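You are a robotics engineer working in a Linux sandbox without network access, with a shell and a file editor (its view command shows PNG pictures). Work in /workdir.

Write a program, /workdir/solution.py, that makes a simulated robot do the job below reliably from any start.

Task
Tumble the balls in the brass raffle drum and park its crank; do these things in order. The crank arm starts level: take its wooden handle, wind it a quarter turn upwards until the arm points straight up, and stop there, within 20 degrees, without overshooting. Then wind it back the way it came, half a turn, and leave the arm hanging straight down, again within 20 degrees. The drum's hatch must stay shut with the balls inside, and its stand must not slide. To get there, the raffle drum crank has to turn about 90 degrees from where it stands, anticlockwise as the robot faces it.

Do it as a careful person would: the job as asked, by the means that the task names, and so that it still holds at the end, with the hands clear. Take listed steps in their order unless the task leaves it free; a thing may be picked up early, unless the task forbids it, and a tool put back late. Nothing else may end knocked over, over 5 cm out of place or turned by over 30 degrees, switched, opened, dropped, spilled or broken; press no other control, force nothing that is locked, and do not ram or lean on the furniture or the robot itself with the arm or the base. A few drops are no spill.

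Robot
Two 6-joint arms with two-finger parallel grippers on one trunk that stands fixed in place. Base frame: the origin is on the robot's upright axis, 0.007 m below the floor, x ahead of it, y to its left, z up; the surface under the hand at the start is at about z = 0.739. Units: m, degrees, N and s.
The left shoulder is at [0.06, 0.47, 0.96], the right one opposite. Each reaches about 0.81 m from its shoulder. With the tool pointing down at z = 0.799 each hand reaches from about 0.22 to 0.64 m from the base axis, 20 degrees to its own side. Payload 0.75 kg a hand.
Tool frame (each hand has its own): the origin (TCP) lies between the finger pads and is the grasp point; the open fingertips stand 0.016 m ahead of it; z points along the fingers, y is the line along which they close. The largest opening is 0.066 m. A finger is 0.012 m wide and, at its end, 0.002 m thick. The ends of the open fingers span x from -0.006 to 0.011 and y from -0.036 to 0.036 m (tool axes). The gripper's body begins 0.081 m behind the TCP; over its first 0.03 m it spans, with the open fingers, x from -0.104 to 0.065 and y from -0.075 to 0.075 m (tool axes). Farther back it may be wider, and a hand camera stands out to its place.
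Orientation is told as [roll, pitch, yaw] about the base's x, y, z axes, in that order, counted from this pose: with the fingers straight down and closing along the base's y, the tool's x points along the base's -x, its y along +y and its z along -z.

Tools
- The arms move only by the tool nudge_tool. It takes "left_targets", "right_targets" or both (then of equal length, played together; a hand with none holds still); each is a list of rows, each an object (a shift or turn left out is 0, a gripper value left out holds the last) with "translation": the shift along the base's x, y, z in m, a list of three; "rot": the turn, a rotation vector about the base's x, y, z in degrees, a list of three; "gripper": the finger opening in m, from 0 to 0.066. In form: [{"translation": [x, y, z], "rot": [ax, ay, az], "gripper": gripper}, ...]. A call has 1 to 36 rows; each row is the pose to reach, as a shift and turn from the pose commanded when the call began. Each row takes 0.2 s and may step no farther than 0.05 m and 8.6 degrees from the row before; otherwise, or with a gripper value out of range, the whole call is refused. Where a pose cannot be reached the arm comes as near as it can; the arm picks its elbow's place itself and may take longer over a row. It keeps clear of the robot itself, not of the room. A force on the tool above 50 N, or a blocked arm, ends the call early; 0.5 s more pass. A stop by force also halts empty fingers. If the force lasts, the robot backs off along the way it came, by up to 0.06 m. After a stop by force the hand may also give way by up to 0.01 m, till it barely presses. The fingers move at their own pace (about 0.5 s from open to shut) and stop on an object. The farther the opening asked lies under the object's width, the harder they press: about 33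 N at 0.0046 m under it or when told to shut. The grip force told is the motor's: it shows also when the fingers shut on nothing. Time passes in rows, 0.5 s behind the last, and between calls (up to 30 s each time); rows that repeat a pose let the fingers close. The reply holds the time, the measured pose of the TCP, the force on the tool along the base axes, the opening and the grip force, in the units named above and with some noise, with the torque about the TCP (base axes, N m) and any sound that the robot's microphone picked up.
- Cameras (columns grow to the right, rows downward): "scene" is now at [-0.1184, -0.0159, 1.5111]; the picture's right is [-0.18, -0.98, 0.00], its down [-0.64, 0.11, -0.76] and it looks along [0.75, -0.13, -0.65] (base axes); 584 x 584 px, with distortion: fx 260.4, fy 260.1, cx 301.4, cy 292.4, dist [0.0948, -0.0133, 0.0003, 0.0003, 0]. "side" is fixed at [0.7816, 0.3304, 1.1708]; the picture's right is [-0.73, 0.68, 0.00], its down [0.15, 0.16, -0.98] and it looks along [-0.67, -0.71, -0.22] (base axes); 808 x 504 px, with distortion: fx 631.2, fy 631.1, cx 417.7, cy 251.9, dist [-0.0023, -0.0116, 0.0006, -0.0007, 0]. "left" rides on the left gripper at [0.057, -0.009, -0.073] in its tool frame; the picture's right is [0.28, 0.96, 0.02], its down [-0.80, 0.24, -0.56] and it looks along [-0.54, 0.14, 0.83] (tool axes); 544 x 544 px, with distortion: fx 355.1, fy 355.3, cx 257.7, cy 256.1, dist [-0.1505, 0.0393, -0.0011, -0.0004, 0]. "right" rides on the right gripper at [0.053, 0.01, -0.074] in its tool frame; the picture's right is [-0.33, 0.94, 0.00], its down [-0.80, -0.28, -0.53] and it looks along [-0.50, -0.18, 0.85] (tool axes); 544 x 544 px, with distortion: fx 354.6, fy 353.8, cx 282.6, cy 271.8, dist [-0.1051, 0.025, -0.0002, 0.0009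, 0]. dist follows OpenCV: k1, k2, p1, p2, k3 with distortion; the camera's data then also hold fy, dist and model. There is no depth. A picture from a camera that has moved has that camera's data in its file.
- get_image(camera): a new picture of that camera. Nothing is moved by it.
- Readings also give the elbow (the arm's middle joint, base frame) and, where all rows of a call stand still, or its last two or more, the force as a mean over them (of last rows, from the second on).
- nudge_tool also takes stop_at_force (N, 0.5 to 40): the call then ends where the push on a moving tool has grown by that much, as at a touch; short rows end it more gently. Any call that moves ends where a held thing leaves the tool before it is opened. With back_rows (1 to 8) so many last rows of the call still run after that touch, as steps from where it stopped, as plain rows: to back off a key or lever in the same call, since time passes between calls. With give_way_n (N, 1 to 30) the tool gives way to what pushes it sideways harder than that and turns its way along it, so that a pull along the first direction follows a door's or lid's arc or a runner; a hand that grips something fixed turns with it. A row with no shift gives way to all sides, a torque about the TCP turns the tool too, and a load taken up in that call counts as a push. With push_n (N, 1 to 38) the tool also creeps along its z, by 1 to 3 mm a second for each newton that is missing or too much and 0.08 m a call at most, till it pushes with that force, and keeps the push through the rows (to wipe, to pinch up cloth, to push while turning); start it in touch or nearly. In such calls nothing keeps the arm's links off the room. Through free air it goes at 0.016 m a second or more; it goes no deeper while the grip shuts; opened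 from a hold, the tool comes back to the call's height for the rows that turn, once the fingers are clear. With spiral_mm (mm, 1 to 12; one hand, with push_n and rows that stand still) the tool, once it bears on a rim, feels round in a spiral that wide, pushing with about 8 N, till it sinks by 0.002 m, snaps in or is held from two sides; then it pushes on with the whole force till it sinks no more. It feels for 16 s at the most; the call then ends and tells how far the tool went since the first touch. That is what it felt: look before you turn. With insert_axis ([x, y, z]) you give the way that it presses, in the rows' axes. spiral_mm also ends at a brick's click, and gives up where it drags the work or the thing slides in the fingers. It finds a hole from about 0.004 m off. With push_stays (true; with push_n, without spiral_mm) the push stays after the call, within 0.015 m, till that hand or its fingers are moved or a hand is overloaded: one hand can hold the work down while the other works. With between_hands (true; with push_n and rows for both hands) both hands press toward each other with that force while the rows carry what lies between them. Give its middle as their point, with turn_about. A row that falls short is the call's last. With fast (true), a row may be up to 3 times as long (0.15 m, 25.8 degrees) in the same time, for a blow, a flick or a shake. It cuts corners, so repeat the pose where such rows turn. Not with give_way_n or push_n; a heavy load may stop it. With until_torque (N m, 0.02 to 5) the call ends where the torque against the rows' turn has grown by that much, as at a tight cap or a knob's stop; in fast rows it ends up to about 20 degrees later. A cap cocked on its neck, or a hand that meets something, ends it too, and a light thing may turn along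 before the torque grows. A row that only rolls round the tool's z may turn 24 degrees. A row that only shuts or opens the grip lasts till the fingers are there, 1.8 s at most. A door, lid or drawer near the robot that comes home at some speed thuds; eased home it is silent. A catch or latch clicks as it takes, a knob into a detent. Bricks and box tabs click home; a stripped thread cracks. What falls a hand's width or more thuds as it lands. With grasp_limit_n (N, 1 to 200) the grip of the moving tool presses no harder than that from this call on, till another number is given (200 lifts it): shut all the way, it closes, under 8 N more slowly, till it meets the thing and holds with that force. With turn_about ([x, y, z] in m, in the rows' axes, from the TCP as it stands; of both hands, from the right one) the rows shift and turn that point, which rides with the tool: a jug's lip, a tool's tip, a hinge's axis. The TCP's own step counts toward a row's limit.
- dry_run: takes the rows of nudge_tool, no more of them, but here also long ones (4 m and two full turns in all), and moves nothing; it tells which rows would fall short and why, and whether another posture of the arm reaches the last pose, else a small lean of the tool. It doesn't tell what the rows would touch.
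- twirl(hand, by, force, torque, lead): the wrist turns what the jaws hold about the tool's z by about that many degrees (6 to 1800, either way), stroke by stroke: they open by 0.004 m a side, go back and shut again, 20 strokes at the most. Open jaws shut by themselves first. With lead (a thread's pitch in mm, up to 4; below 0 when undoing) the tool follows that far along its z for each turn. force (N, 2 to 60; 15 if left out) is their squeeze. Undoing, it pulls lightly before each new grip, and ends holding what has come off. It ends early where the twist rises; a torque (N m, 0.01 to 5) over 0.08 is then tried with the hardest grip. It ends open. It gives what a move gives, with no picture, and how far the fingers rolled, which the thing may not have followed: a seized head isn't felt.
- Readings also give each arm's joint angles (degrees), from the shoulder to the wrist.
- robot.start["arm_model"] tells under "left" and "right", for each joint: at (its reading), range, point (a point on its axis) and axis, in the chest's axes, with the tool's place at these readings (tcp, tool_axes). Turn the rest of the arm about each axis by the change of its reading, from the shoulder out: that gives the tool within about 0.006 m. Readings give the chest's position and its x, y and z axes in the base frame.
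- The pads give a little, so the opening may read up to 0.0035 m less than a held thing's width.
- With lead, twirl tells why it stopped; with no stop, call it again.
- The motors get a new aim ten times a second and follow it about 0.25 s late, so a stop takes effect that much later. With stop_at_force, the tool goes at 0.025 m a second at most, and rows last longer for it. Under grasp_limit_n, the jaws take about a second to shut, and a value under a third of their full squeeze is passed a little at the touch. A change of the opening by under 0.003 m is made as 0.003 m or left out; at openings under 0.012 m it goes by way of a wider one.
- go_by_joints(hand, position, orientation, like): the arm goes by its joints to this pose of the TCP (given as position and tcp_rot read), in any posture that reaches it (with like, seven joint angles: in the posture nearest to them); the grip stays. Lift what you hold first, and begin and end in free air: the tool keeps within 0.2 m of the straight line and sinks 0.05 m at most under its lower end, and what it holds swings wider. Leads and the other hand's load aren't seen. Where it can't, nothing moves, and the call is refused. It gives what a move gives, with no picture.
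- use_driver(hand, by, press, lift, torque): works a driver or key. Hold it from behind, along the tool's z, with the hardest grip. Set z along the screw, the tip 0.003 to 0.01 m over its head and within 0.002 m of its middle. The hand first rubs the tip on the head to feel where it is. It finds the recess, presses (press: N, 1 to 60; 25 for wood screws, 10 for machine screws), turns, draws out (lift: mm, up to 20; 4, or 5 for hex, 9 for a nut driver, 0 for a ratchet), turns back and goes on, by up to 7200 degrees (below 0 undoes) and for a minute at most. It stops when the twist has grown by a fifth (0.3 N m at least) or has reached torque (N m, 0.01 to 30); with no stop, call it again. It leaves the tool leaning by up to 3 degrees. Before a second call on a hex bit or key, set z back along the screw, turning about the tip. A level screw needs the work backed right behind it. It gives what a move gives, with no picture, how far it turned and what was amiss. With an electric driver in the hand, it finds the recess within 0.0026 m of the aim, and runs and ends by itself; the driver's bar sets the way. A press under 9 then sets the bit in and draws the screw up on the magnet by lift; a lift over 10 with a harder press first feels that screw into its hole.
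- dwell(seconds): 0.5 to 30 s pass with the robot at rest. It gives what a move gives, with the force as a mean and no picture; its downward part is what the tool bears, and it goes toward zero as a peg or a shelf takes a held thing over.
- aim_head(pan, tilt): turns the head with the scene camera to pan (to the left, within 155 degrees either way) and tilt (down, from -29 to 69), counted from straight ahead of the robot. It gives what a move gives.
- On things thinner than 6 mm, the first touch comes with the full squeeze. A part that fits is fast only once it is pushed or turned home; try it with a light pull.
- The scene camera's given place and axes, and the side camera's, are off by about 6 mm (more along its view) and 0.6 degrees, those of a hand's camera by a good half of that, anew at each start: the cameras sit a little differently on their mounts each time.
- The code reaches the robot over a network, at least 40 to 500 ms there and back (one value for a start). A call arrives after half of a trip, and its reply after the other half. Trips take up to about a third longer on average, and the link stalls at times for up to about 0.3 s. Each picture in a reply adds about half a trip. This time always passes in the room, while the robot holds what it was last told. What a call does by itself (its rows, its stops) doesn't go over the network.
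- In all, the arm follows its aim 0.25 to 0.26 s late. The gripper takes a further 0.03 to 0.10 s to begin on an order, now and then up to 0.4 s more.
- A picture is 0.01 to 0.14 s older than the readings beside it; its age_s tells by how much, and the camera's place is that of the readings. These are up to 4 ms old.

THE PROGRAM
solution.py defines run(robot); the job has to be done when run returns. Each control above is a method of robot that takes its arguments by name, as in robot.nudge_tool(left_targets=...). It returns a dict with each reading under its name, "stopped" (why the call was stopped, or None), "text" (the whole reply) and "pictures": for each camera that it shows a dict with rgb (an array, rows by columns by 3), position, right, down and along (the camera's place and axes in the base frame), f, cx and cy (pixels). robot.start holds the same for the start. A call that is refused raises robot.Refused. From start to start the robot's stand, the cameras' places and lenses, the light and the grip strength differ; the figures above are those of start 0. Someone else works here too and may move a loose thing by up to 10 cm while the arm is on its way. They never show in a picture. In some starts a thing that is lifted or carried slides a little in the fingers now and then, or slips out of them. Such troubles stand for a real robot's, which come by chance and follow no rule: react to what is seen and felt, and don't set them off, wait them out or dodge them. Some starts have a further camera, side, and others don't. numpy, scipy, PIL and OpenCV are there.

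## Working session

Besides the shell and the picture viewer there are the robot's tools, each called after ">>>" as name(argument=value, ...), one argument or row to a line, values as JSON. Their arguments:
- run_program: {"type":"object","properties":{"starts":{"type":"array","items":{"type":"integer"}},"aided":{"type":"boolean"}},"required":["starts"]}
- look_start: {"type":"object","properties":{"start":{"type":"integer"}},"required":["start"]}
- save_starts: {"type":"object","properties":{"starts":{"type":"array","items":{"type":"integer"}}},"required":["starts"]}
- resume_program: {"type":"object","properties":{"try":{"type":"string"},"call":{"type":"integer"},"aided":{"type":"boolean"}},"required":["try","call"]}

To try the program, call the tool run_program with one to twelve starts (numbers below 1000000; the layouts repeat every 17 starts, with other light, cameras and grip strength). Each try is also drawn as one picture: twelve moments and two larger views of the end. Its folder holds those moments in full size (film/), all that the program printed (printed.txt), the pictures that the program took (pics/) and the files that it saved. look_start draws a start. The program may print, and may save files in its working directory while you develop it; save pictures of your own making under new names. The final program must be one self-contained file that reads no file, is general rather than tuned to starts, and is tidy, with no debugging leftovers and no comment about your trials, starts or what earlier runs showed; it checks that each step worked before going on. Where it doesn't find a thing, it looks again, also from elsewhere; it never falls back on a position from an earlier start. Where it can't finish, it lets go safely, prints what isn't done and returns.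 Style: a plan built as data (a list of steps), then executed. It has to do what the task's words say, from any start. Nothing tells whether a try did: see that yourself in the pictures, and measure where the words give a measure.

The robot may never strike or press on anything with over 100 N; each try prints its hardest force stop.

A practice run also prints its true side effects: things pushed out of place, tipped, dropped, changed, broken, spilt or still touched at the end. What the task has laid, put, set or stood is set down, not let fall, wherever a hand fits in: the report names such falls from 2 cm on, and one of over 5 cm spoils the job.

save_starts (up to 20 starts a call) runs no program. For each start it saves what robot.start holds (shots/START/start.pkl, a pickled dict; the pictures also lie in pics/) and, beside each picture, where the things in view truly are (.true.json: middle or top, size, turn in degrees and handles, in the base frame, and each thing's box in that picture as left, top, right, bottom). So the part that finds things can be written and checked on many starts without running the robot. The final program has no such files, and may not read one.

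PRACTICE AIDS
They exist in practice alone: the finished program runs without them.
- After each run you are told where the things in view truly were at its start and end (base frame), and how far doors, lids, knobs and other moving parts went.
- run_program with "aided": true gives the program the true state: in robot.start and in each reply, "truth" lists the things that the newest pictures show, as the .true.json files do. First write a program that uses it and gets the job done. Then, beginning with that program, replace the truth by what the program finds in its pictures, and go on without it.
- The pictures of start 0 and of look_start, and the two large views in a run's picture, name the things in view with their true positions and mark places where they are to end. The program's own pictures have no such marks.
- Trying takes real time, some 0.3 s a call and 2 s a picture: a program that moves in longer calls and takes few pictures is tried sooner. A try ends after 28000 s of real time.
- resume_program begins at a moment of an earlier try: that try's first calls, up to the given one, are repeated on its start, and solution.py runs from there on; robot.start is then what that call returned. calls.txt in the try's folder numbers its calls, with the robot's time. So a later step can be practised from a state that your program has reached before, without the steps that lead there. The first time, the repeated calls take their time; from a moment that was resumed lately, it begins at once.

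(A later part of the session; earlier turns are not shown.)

>>> run_program(
  starts=[270010,280011,290012,300013,310014,320015,330016,340017,350018,360019],
)

```text
start 270010: the program ran to its end; ended at 112 s after 106 calls; force stops 0; side effects: none; picture: runs/018_start270010/film.png
truly, at the start (base frame, m): raffle drum crank middle [0.659, -0.028, 0.884], turned to 89.8 degrees (shut 0.0, open 360.0); die middle [0.477, -0.184, 0.73], turned -136.0 degrees
truly, at the end (base frame, m): raffle drum crank middle [0.668, -0.027, 0.873], turned to 6.8 degrees (shut 0.0, open 360.0); raffle ball middle [0.692, 0.056, 0.819], turned -101.0 degrees; raffle ball middle [0.695, 0.018, 0.819], turned 152.0 degrees; raffle ball middle [0.711, -0.008, 0.84], turned -68.0 degrees; raffle drum hatch middle [0.681, -0.033, 0.97], turned to -0.0 degrees (shut 0.0, open 115.0); raffle ball middle [0.698, -0.036, 0.819], turned 168.0 degrees; raffle ball middle [0.718, -0.054, 0.845], turned 53.0 degrees; raffle drum middle [0.669, -0.034, 0.808], turned 93.0 degrees; raffle ball middle [0.7, -0.075, 0.819], turned -177.0 degrees; raffle ball middle [0.719, -0.096, 0.843], turned 164.0 degrees; raffle ball middle [0.703, -0.12, 0.819], turned 29.0 degrees
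truly, parts that move: raffle drum crank turns from 0 (shut) to 360 (open) degrees: 89.8 at the start, 5 to 174.8 on the way, 6.8 at the end; raffle drum hatch turns from 0 (shut) to 115 (open) degrees: 0 at the start, 0 to 0.2 on the way, -0 at the end
Done: the crank hangs 7 degrees from straight down.

start 280011: the program ran to its end; ended at 115 s after 104 calls; force stops 0; side effects: none; picture: runs/018_start280011/film.png
truly, at the start (base frame, m): raffle drum crank middle [0.565, -0.106, 0.991], turned to 89.8 degrees (shut 0.0, open 360.0); raffle ball middle [0.537, -0.042, 0.91], turned 125.0 degrees; raffle ball middle [0.564, -0.023, 0.929], turned 125.0 degrees; raffle ball middle [0.565, -0.084, 0.91], turned 125.0 degrees; die middle [0.418, -0.287, 0.82], turned -114.0 degrees; raffle ball middle [0.593, -0.066, 0.929], turned 125.0 degrees; raffle ball middle [0.595, -0.126, 0.91], turned 125.0 degrees; raffle ball middle [0.622, -0.108, 0.929], turned 125.0 degrees; raffle drum hatch middle [0.659, -0.051, 0.99], turned to 0.0 degrees (shut 0.0, open 115.0); raffle ball middle [0.624, -0.169, 0.91], turned 125.0 degrees
truly, at the end (base frame, m): raffle drum crank middle [0.574, -0.1, 0.979], turned to 6.5 degrees (shut 0.0, open 360.0); raffle ball middle [0.55, -0.005, 0.917], turned 1.0 degrees; raffle ball middle [0.593, -0.068, 0.917], turned 65.0 degrees; raffle drum hatch middle [0.59, -0.098, 1.086], turned to -0.0 degrees (shut 0.0, open 115.0); raffle ball middle [0.62, -0.074, 0.943], turned 151.0 degrees; raffle ball middle [0.616, -0.101, 0.917], turned 172.0 degrees; raffle drum middle [0.58, -0.105, 0.906], turned 125.0 degrees; die middle [0.425, -0.48, 0.82], turned 150.0 degrees; raffle ball middle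 [0.638, -0.133, 0.917], turned -100.0 degrees; die middle [0.418, -0.367, 0.82], turned 167.0 degrees; die middle [0.458, -0.412, 0.82], turned 167.0 degrees; dice cup middle [0.516, -0.557, 0.859], turned 112.0 degrees; die middle [0.418, -0.287, 0.82], turned -114.0 degrees; raffle ball middle [0.659, -0.164, 0.917], turned -152.0 degrees; die middle [0.506, -0.383, 0.82], turned 154.0 degrees; raffle ball middle [0.681, -0.156, 0.947], turned 22.0 degrees
truly, parts that move: raffle drum crank turns from 0 (shut) to 360 (open) degrees: 89.8 at the start, 6.5 to 175.2 on the way, 6.5 at the end; raffle drum hatch turns from 0 (shut) to 115 (open) degrees: 0 at the start, 0 to 0.2 on the way, -0 at the end
Done: the crank hangs 7 degrees from straight down.

start 290012: the program ran to its end; ended at 120 s after 112 calls; force stops 0; side effects: none; picture: runs/018_start290012/film.png
truly, at the start (base frame, m): raffle drum crank middle [0.671, 0.287, 1.0], turned to 89.8 degrees (shut 0.0, open 360.0)
truly, at the end (base frame, m): raffle drum crank middle [0.68, 0.294, 0.987], turned to 3.1 degrees (shut 0.0, open 360.0); raffle ball middle [0.686, 0.383, 0.959], turned -106.0 degrees; raffle ball middle [0.679, 0.358, 0.928], turned 144.0 degrees; raffle drum hatch middle [0.691, 0.292, 1.096], turned to -0.0 degrees (shut 0.0, open 115.0); raffle ball middle [0.703, 0.326, 0.928], turned -125.0 degrees; raffle ball middle [0.727, 0.294, 0.928], turned 97.0 degrees; raffle drum middle [0.685, 0.288, 0.914], turned 126.0 degrees; raffle ball middle [0.754, 0.289, 0.957], turned -115.0 degrees; raffle ball middle [0.75, 0.262, 0.928], turned -68.0 degrees; raffle ball middle [0.777, 0.233, 0.935], turned -147.0 degrees
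truly, parts that move: raffle drum crank turns from 0 (shut) to 360 (open) degrees: 89.8 at the start, 3.1 to 175.6 on the way, 3.1 at the end; raffle drum hatch turns from 0 (shut) to 115 (open) degrees: 0 at the start, 0 to 0.2 on the way, -0 at the end
Done: the crank hangs 3 degrees from straight down.

start 300013: the program ran to its end; ended at 134 s after 112 calls; force stops 0; side effects: none; picture: runs/018_start300013/film.png
truly, at the start (base frame, m): raffle drum crank middle [0.537, 0.341, 0.874], turned to 89.8 degrees (shut 0.0, open 360.0); raffle ball middle [0.509, 0.397, 0.802], turned 126.0 degrees; raffle ball middle [0.532, 0.414, 0.818], turned 126.0 degrees; raffle ball middle [0.536, 0.36, 0.802], turned 126.0 degrees; raffle ball middle [0.559, 0.378, 0.818], turned 126.0 degrees; raffle drum hatch middle [0.618, 0.392, 0.873], turned to 0.0 degrees (shut 0.0, open 115.0); raffle ball middle [0.563, 0.324, 0.802], turned 126.0 degrees; raffle ball middle [0.586, 0.341, 0.818], turned 126.0 degrees
truly, at the end (base frame, m): raffle drum crank middle [0.545, 0.347, 0.863], turned to 4.1 degrees (shut 0.0, open 360.0); raffle ball middle [0.528, 0.436, 0.82], turned 20.0 degrees; raffle ball middle [0.54, 0.407, 0.809], turned -102.0 degrees; raffle ball middle [0.563, 0.404, 0.833], turned -172.0 degrees; raffle ball middle [0.56, 0.381, 0.809], turned -115.0 degrees; raffle drum hatch middle [0.556, 0.347, 0.958], turned to -0.0 degrees (shut 0.0, open 115.0); raffle ball middle [0.585, 0.365, 0.824], turned 115.0 degrees; raffle drum middle [0.55, 0.342, 0.798], turned 126.0 degrees; raffle ball middle [0.593, 0.336, 0.809], turned -101.0 degrees; raffle ball middle [0.613, 0.309, 0.809], turned 145.0 degrees;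 raffle ball middle [0.637, 0.297, 0.827], turned 127.0 degrees
truly, parts that move: raffle drum crank turns from 0 (shut) to 360 (open) degrees: 89.8 at the start, 4.1 to 176.5 on the way, 4.1 at the end; raffle drum hatch turns from 0 (shut) to 115 (open) degrees: 0 at the start, 0 to 0.2 on the way, -0 at the end
Done: the crank hangs 4 degrees from straight down.

start 310014: the program ran to its end; ended at 130 s after 116 calls; force stops 0; side effects: none; picture: runs/018_start310014/film.png
truly, at the start (base frame, m): raffle drum crank middle [0.461, -0.154, 0.869], turned to 89.8 degrees (shut 0.0, open 360.0); raffle drum hatch middle [0.555, -0.144, 0.868], turned to 0.0 degrees (shut 0.0, open 115.0); raffle ball middle [0.477, -0.18, 0.8], turned 100.0 degrees; raffle ball middle [0.507, -0.175, 0.818], turned 100.0 degrees; raffle ball middle [0.483, -0.224, 0.801], turned 100.0 degrees; raffle ball middle [0.514, -0.219, 0.818], turned 100.0 degrees; raffle ball middle [0.469, -0.136, 0.8], turned 100.0 degrees; raffle ball middle [0.5, -0.131, 0.818], turned 100.0 degrees; raffle ball middle [0.462, -0.093, 0.8], turned 100.0 degrees; raffle ball middle [0.492, -0.087, 0.818], turned 100.0 degrees; die middle [0.329, -0.278, 0.72], turned -109.0 degrees; raffle drum middle [0.473, -0.158, 0.795], turned 100.0 degrees; die middle [0.334, -0.365, 0.72], turned 180.0 degrees; die middle [0.386, -0.383, 0.72], turned 96.0 degrees; die middle [0.315, -0.415, 0.72], turned 93.0 degrees; die middle [0.304, -0.468, 0.72], turned 104.0 degrees
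truly, at the end (base frame, m): raffle drum crank middle [0.471, -0.152, 0.858], turned to 5.6 degrees (shut 0.0, open 360.0); raffle ball middle [0.501, -0.067, 0.826], turned -16.0 degrees; raffle ball middle [0.491, -0.095, 0.806], turned 108.0 degrees; raffle ball middle [0.497, -0.131, 0.806], turned 95.0 degrees; raffle drum hatch middle [0.482, -0.157, 0.951], turned to -0.0 degrees (shut 0.0, open 115.0); raffle ball middle [0.518, -0.132, 0.835], turned 109.0 degrees; raffle ball middle [0.503, -0.166, 0.806], turned 102.0 degrees; raffle drum middle [0.473, -0.158, 0.795], turned 100.0 degrees; raffle ball middle [0.524, -0.181, 0.832], turned 0.0 degrees; raffle ball middle [0.509, -0.202, 0.806], turned 63.0 degrees; raffle ball middle [0.515, -0.237, 0.806], turned 142.0 degrees; dice cup middle [0.333, -0.545, 0.754], turned 39.0 degrees; die middle [0.329, -0.278, 0.72], turned -109.0 degrees
truly, parts that move: raffle drum crank turns from 0 (shut) to 360 (open) degrees: 89.8 at the start, 5.6 to 174.9 on the way, 5.6 at the end; raffle drum hatch turns from 0 (shut) to 115 (open) degrees: 0 at the start, 0 to 0.2 on the way, -0 at the end
Done: the crank hangs 6 degrees from straight down.

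start 320015: the program ran to its end; ended at 119 s after 112 calls; force stops 0; side effects: none; picture: runs/018_start320015/film.png
truly, at the start (base frame, m): raffle drum crank middle [0.579, -0.14, 0.904], turned to 89.8 degrees (shut 0.0, open 360.0); raffle ball middle [0.534, -0.093, 0.832], turned 145.0 degrees; die middle [0.408, -0.277, 0.748], turned 154.0 degrees; die middle [0.436, -0.199, 0.748], turned -122.0 degrees; raffle ball middle [0.553, -0.067, 0.851], turned 145.0 degrees; raffle ball middle [0.573, -0.12, 0.832], turned 145.0 degrees; raffle ball middle [0.591, -0.094, 0.851], turned 145.0 degrees; die middle [0.45, -0.319, 0.748], turned 146.0 degrees; raffle ball middle [0.611, -0.148, 0.832], turned 145.0 degrees; raffle ball middle [0.629, -0.121, 0.851], turned 145.0 degrees; raffle drum hatch middle [0.642, -0.063, 0.903], turned to 0.0 degrees (shut 0.0, open 115.0); die middle [0.512, -0.318, 0.748], turned 176.0 degrees; die middle [0.427, -0.401, 0.748], turned 92.0 degrees; raffle ball middle [0.649, -0.174, 0.832], turned 145.0 degrees; raffle ball middle [0.667, -0.148, 0.851], turned 145.0 degrees; dice cup middle [0.502, -0.462, 0.789], turned 35.0 degrees
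truly, at the end (base frame, m): raffle drum crank middle [0.585, -0.131, 0.893], turned to 4.7 degrees (shut 0.0, open 360.0); raffle ball middle [0.537, -0.057, 0.839], turned 117.0 degrees; raffle ball middle [0.563, -0.053, 0.866], turned 126.0 degrees; die middle [0.436, -0.199, 0.748], turned -122.0 degrees; raffle ball middle [0.567, -0.079, 0.839], turned -150.0 degrees; raffle ball middle [0.593, -0.075, 0.866], turned 84.0 degrees; raffle drum hatch middle [0.596, -0.127, 0.991], turned to -0.0 degrees (shut 0.0, open 115.0); raffle ball middle [0.598, -0.101, 0.839], turned -162.0 degrees; die middle [0.408, -0.277, 0.748], turned 154.0 degrees; raffle ball middle [0.628, -0.122, 0.839], turned 111.0 degrees; raffle drum middle [0.591, -0.134, 0.826], turned 145.0 degrees; die middle [0.45, -0.319, 0.748], turned 146.0 degrees; raffle ball middle [0.661, -0.133, 0.854], turned -103.0 degrees; die middle [0.512, -0.318, 0.748], turned 176.0 degrees; raffle ball middle [0.682, -0.161, 0.839], turned 170.0 degrees; die middle [0.427, -0.401, 0.748], turned 92.0 degrees
truly, parts that move: raffle drum crank turns from 0 (shut) to 360 (open) degrees: 89.8 at the start, 4.7 to 176.5 on the way, 4.7 at the end; raffle drum hatch turns from 0 (shut) to 115 (open) degrees: 0 at the start, 0 to 0.2 on the way, -0 at the end
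Done: the crank hangs 5 degrees from straight down.

start 330016: the program ran to its end; ended at 134 s after 104 calls; force stops 0; side effects: none; picture: runs/018_start330016/film.png
truly, at the start (base frame, m): raffle drum crank middle [0.613, -0.175, 0.958], turned to 89.8 degrees (shut 0.0, open 360.0); raffle ball middle [0.617, -0.106, 0.88], turned 97.0 degrees; raffle ball middle [0.624, -0.156, 0.88], turned 97.0 degrees; die middle [0.369, -0.373, 0.791], turned 139.0 degrees; raffle ball middle [0.63, -0.205, 0.88], turned 97.0 degrees; raffle ball middle [0.651, -0.102, 0.9], turned 97.0 degrees; raffle ball middle [0.657, -0.152, 0.9], turned 97.0 degrees; raffle ball middle [0.636, -0.255, 0.88], turned 97.0 degrees; raffle ball middle [0.663, -0.201, 0.9], turned 97.0 degrees; die middle [0.398, -0.423, 0.791], turned 124.0 degrees; raffle ball middle [0.67, -0.251, 0.9], turned 97.0 degrees; die middle [0.465, -0.397, 0.791], turned 164.0 degrees; raffle drum hatch middle [0.719, -0.169, 0.957], turned to 0.0 degrees (shut 0.0, open 115.0)
truly, at the end (base frame, m): raffle drum crank middle [0.624, -0.173, 0.946], turned to 6.3 degrees (shut 0.0, open 360.0); raffle ball middle [0.65, -0.12, 0.887], turned -177.0 degrees; raffle ball middle [0.662, -0.156, 0.897], turned 39.0 degrees; raffle drum hatch middle [0.638, -0.179, 1.051], turned to -0.0 degrees (shut 0.0, open 115.0); raffle ball middle [0.659, -0.194, 0.887], turned -141.0 degrees; raffle drum middle [0.626, -0.18, 0.875], turned 97.0 degrees; raffle ball middle [0.664, -0.233, 0.887], turned 156.0 degrees; raffle ball middle [0.687, -0.23, 0.918], turned -164.0 degrees; dice cup middle [0.384, -0.635, 0.831], turned 85.0 degrees; die middle [0.398, -0.423, 0.791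], turned 124.0 degrees; die middle [0.369, -0.373, 0.791], turned 139.0 degrees; raffle ball middle [0.669, -0.272, 0.887], turned 155.0 degrees; raffle ball middle [0.692, -0.269, 0.918], turned -8.0 degrees; die middle [0.465, -0.397, 0.791], turned 164.0 degrees; die middle [0.472, -0.537, 0.791], turned 114.0 degrees; die middle [0.499, -0.49, 0.791], turned 172.0 degrees
truly, parts that move: raffle drum crank turns from 0 (shut) to 360 (open) degrees: 89.8 at the start, 6.3 to 176 on the way, 6.3 at the end; raffle drum hatch turns from 0 (shut) to 115 (open) degrees: 0 at the start, 0 to 0.2 on the way, -0 at the end
Done: the crank hangs 6 degrees from straight down.

start 340017: the program ran to its end; ended at 150 s after 124 calls; force stops 0; side effects: none; picture: runs/018_start340017/film.png
truly, at the start (base frame, m): raffle drum crank middle [0.513, -0.212, 0.902], turned to 89.8 degrees (shut 0.0, open 360.0); raffle ball middle [0.481, -0.156, 0.83], turned 130.0 degrees; raffle ball middle [0.505, -0.136, 0.849], turned 130.0 degrees; raffle ball middle [0.511, -0.192, 0.83], turned 130.0 degrees; raffle ball middle [0.535, -0.171, 0.849], turned 130.0 degrees; raffle drum hatch middle [0.592, -0.154, 0.901], turned to 0.0 degrees (shut 0.0, open 115.0); raffle ball middle [0.541, -0.227, 0.83], turned 130.0 degrees; raffle ball middle [0.565, -0.207, 0.849], turned 130.0 degrees; die middle [0.372, -0.301, 0.747], turned -145.0 degrees; raffle ball middle [0.571, -0.262, 0.83], turned 130.0 degrees; raffle ball middle [0.595, -0.242, 0.849], turned 130.0 degrees; die middle [0.342, -0.395, 0.747], turned 152.0 degrees; die middle [0.399, -0.402, 0.747], turned 105.0 degrees
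truly, at the end (base frame, m): raffle drum crank middle [0.521, -0.205, 0.891], turned to 3.4 degrees (shut 0.0, open 360.0); raffle ball middle [0.481, -0.131, 0.839], turned 92.0 degrees; raffle ball middle [0.515, -0.146, 0.838], turned -169.0 degrees; raffle ball middle [0.512, -0.2, 0.84], turned -144.0 degrees; raffle ball middle [0.538, -0.174, 0.838], turned 12.0 degrees; raffle drum hatch middle [0.531, -0.205, 0.988], turned to -0.0 degrees (shut 0.0, open 115.0); die middle [0.372, -0.301, 0.747], turned -145.0 degrees; raffle ball middle [0.562, -0.202, 0.838], turned 39.0 degrees; raffle drum middle [0.526, -0.209, 0.825], turned 130.0 degrees; raffle ball middle [0.577, -0.236, 0.839], turned -21.0 degrees; raffle ball middle [0.577, -0.277, 0.84], turned 113.0 degrees; die middle [0.342, -0.395, 0.747], turned 152.0 degrees; raffle ball middle [0.607, -0.256, 0.838], turned -128.0 degrees; die middle [0.399, -0.402, 0.747], turned 105.0 degrees; dice cup middle [0.378, -0.604, 0.782], turned 55.0 degrees; die middle [0.393, -0.528, 0.747], turned 80.0 degrees
truly, parts that move: raffle drum crank turns from 0 (shut) to 360 (open) degrees: 89.8 at the start, 3.4 to 175.4 on the way, 3.4 at the end; raffle drum hatch turns from 0 (shut) to 115 (open) degrees: 0 at the start, 0 to 0.2 on the way, -0 at the end
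Done: the crank hangs 4 degrees from straight down.

start 350018: the program ran to its end; ended at 137 s after 118 calls; force stops 0; side effects: none; picture: runs/018_start350018/film.png
truly, at the start (base frame, m): raffle drum crank middle [0.705, 0.218, 0.985], turned to 89.7 degrees (shut 0.0, open 360.0)
truly, at the end (base frame, m): raffle drum crank middle [0.713, 0.225, 0.973], turned to 5.8 degrees (shut 0.0, open 360.0); raffle ball middle [0.725, 0.296, 0.941], turned 40.0 degrees; raffle ball middle [0.725, 0.264, 0.914], turned 133.0 degrees; raffle drum hatch middle [0.728, 0.227, 1.08], turned to -0.0 degrees (shut 0.0, open 115.0); raffle ball middle [0.751, 0.23, 0.914], turned -168.0 degrees; raffle drum middle [0.719, 0.22, 0.9], turned 128.0 degrees; raffle ball middle [0.778, 0.197, 0.914], turned -142.0 degrees; raffle ball middle [0.797, 0.212, 0.948], turned 23.0 degrees; raffle ball middle [0.804, 0.163, 0.914], turned -86.0 degrees; raffle ball middle [0.823, 0.179, 0.948], turned 3.0 degrees
truly, parts that move: raffle drum crank turns from 0 (shut) to 360 (open) degrees: 89.7 at the start, 5.8 to 174.9 on the way, 5.8 at the end; raffle drum hatch turns from 0 (shut) to 115 (open) degrees: 0 at the start, 0 to 0.2 on the way, -0 at the end
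Done: the crank hangs 6 degrees from straight down.

start 360019: the program ran to its end; ended at 134 s after 106 calls; force stops 0; side effects: none; picture: runs/018_start360019/film.png
truly, at the start (base frame, m): raffle drum crank middle [0.663, -0.107, 0.968], turned to 89.8 degrees (shut 0.0, open 360.0); die middle [0.499, -0.155, 0.802], turned 146.0 degrees; die middle [0.511, -0.227, 0.802], turned 175.0 degrees; raffle ball middle [0.617, -0.057, 0.893], turned 140.0 degrees; die middle [0.446, -0.378, 0.802], turned 40.0 degrees; raffle ball middle [0.64, -0.031, 0.909], turned 140.0 degrees; die middle [0.531, -0.346, 0.802], turned 146.0 degrees; raffle ball middle [0.657, -0.087, 0.891], turned 140.0 degrees; die middle [0.567, -0.286, 0.802], turned 134.0 degrees
truly, at the end (base frame, m): raffle drum crank middle [0.67, -0.099, 0.956], turned to 4.8 degrees (shut 0.0, open 360.0); raffle ball middle [0.6, -0.045, 0.901], turned -149.0 degrees; raffle ball middle [0.625, -0.016, 0.898], turned -176.0 degrees; die middle [0.499, -0.155, 0.802], turned 146.0 degrees; raffle ball middle [0.654, -0.041, 0.898], turned 40.0 degrees; raffle ball middle [0.683, -0.065, 0.898], turned 50.0 degrees; raffle drum hatch middle [0.682, -0.096, 1.06], turned to -0.0 degrees (shut 0.0, open 115.0); die middle [0.511, -0.227, 0.802], turned 175.0 degrees; raffle ball middle [0.712, -0.09, 0.898], turned 70.0 degrees; raffle drum middle [0.676, -0.103, 0.886], turned 140.0 degrees; dice cup middle [0.487, -0.496, 0.845], turned 83.0 degrees; raffle ball middle [0.741, -0.114, 0.898], turned 76.0 degrees; die middle [0.567, -0.286, 0.802], turned 134.0 degrees; raffle ball middle [0.745, -0.167, 0.901], turned -69.0 degrees; die middle [0.446,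 -0.378, 0.802], turned 40.0 degrees; raffle ball middle [0.771, -0.139, 0.898], turned 77.0 degrees
truly, parts that move: raffle drum crank turns from 0 (shut) to 360 (open) degrees: 89.8 at the start, 4.8 to 174.9 on the way, 4.8 at the end; raffle drum hatch turns from 0 (shut) to 115 (open) degrees: 0 at the start, 0 to 0.2 on the way, -0 at the end
Done: the crank hangs 5 degrees from straight down.
```

View /workdir/runs/018_start300013/film.png

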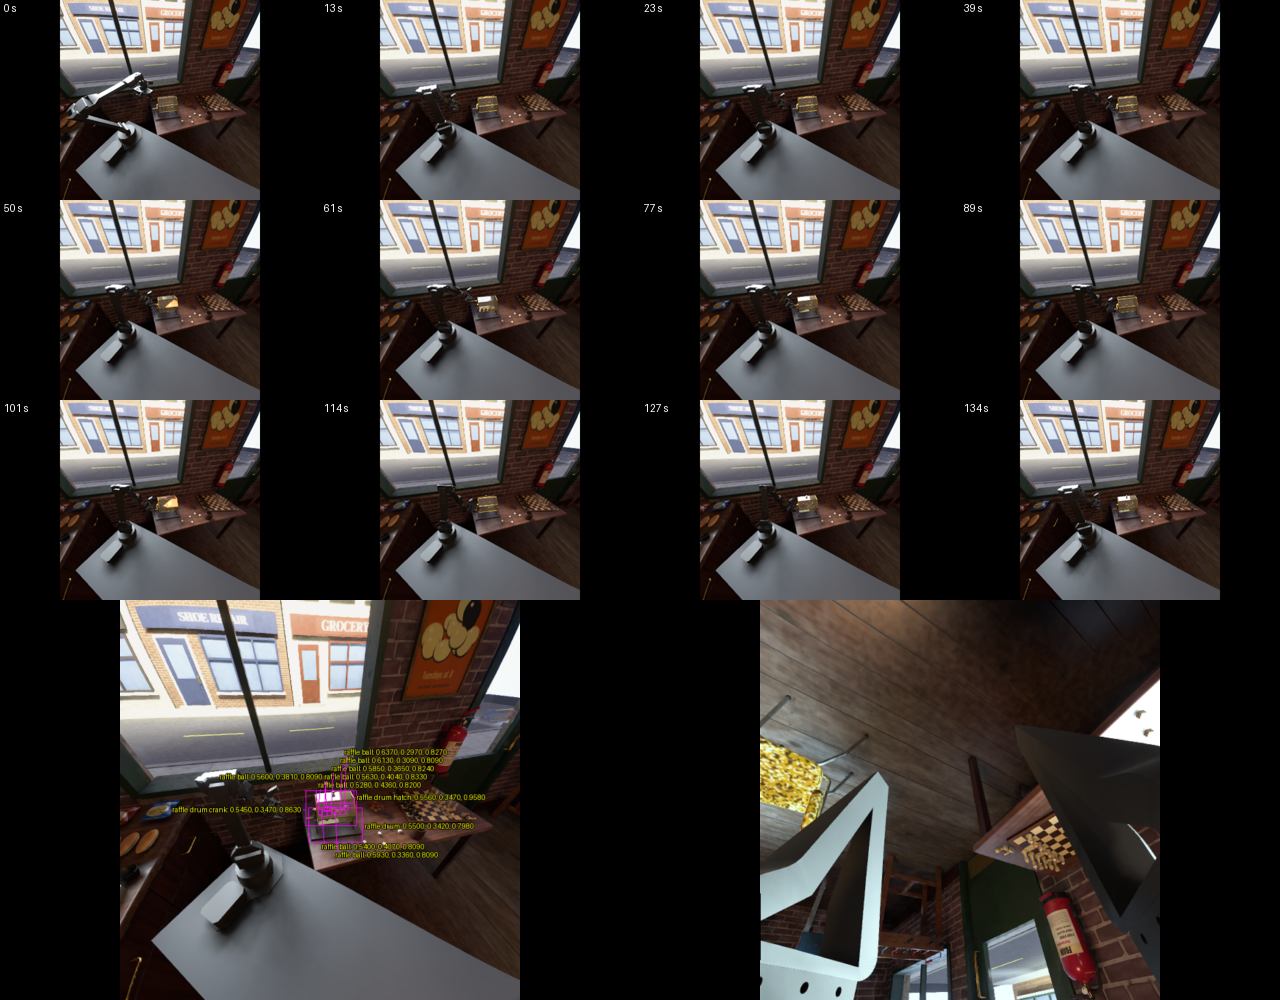

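```bash
cd /workdir; cat dev/p?_*.py | cmp - solution.py && echo clean; grep -n -i "pickle\|open(\|truth\|inject\|trial\|debug" solution.py; grep -n "print(" solution.py
```

```text
clean
840:            print(f"Trying to {name}: {trouble}.")
844:            print(f"Trying to withdraw: {trouble}.")
852:            print("Not done: " + "; ".join(name for name, _, _ in PLAN[index:]) + ".")
854:    print(f"Done: the crank hangs {abs(job.angle - BOTTOM):.0f} degrees from straight down.")
```

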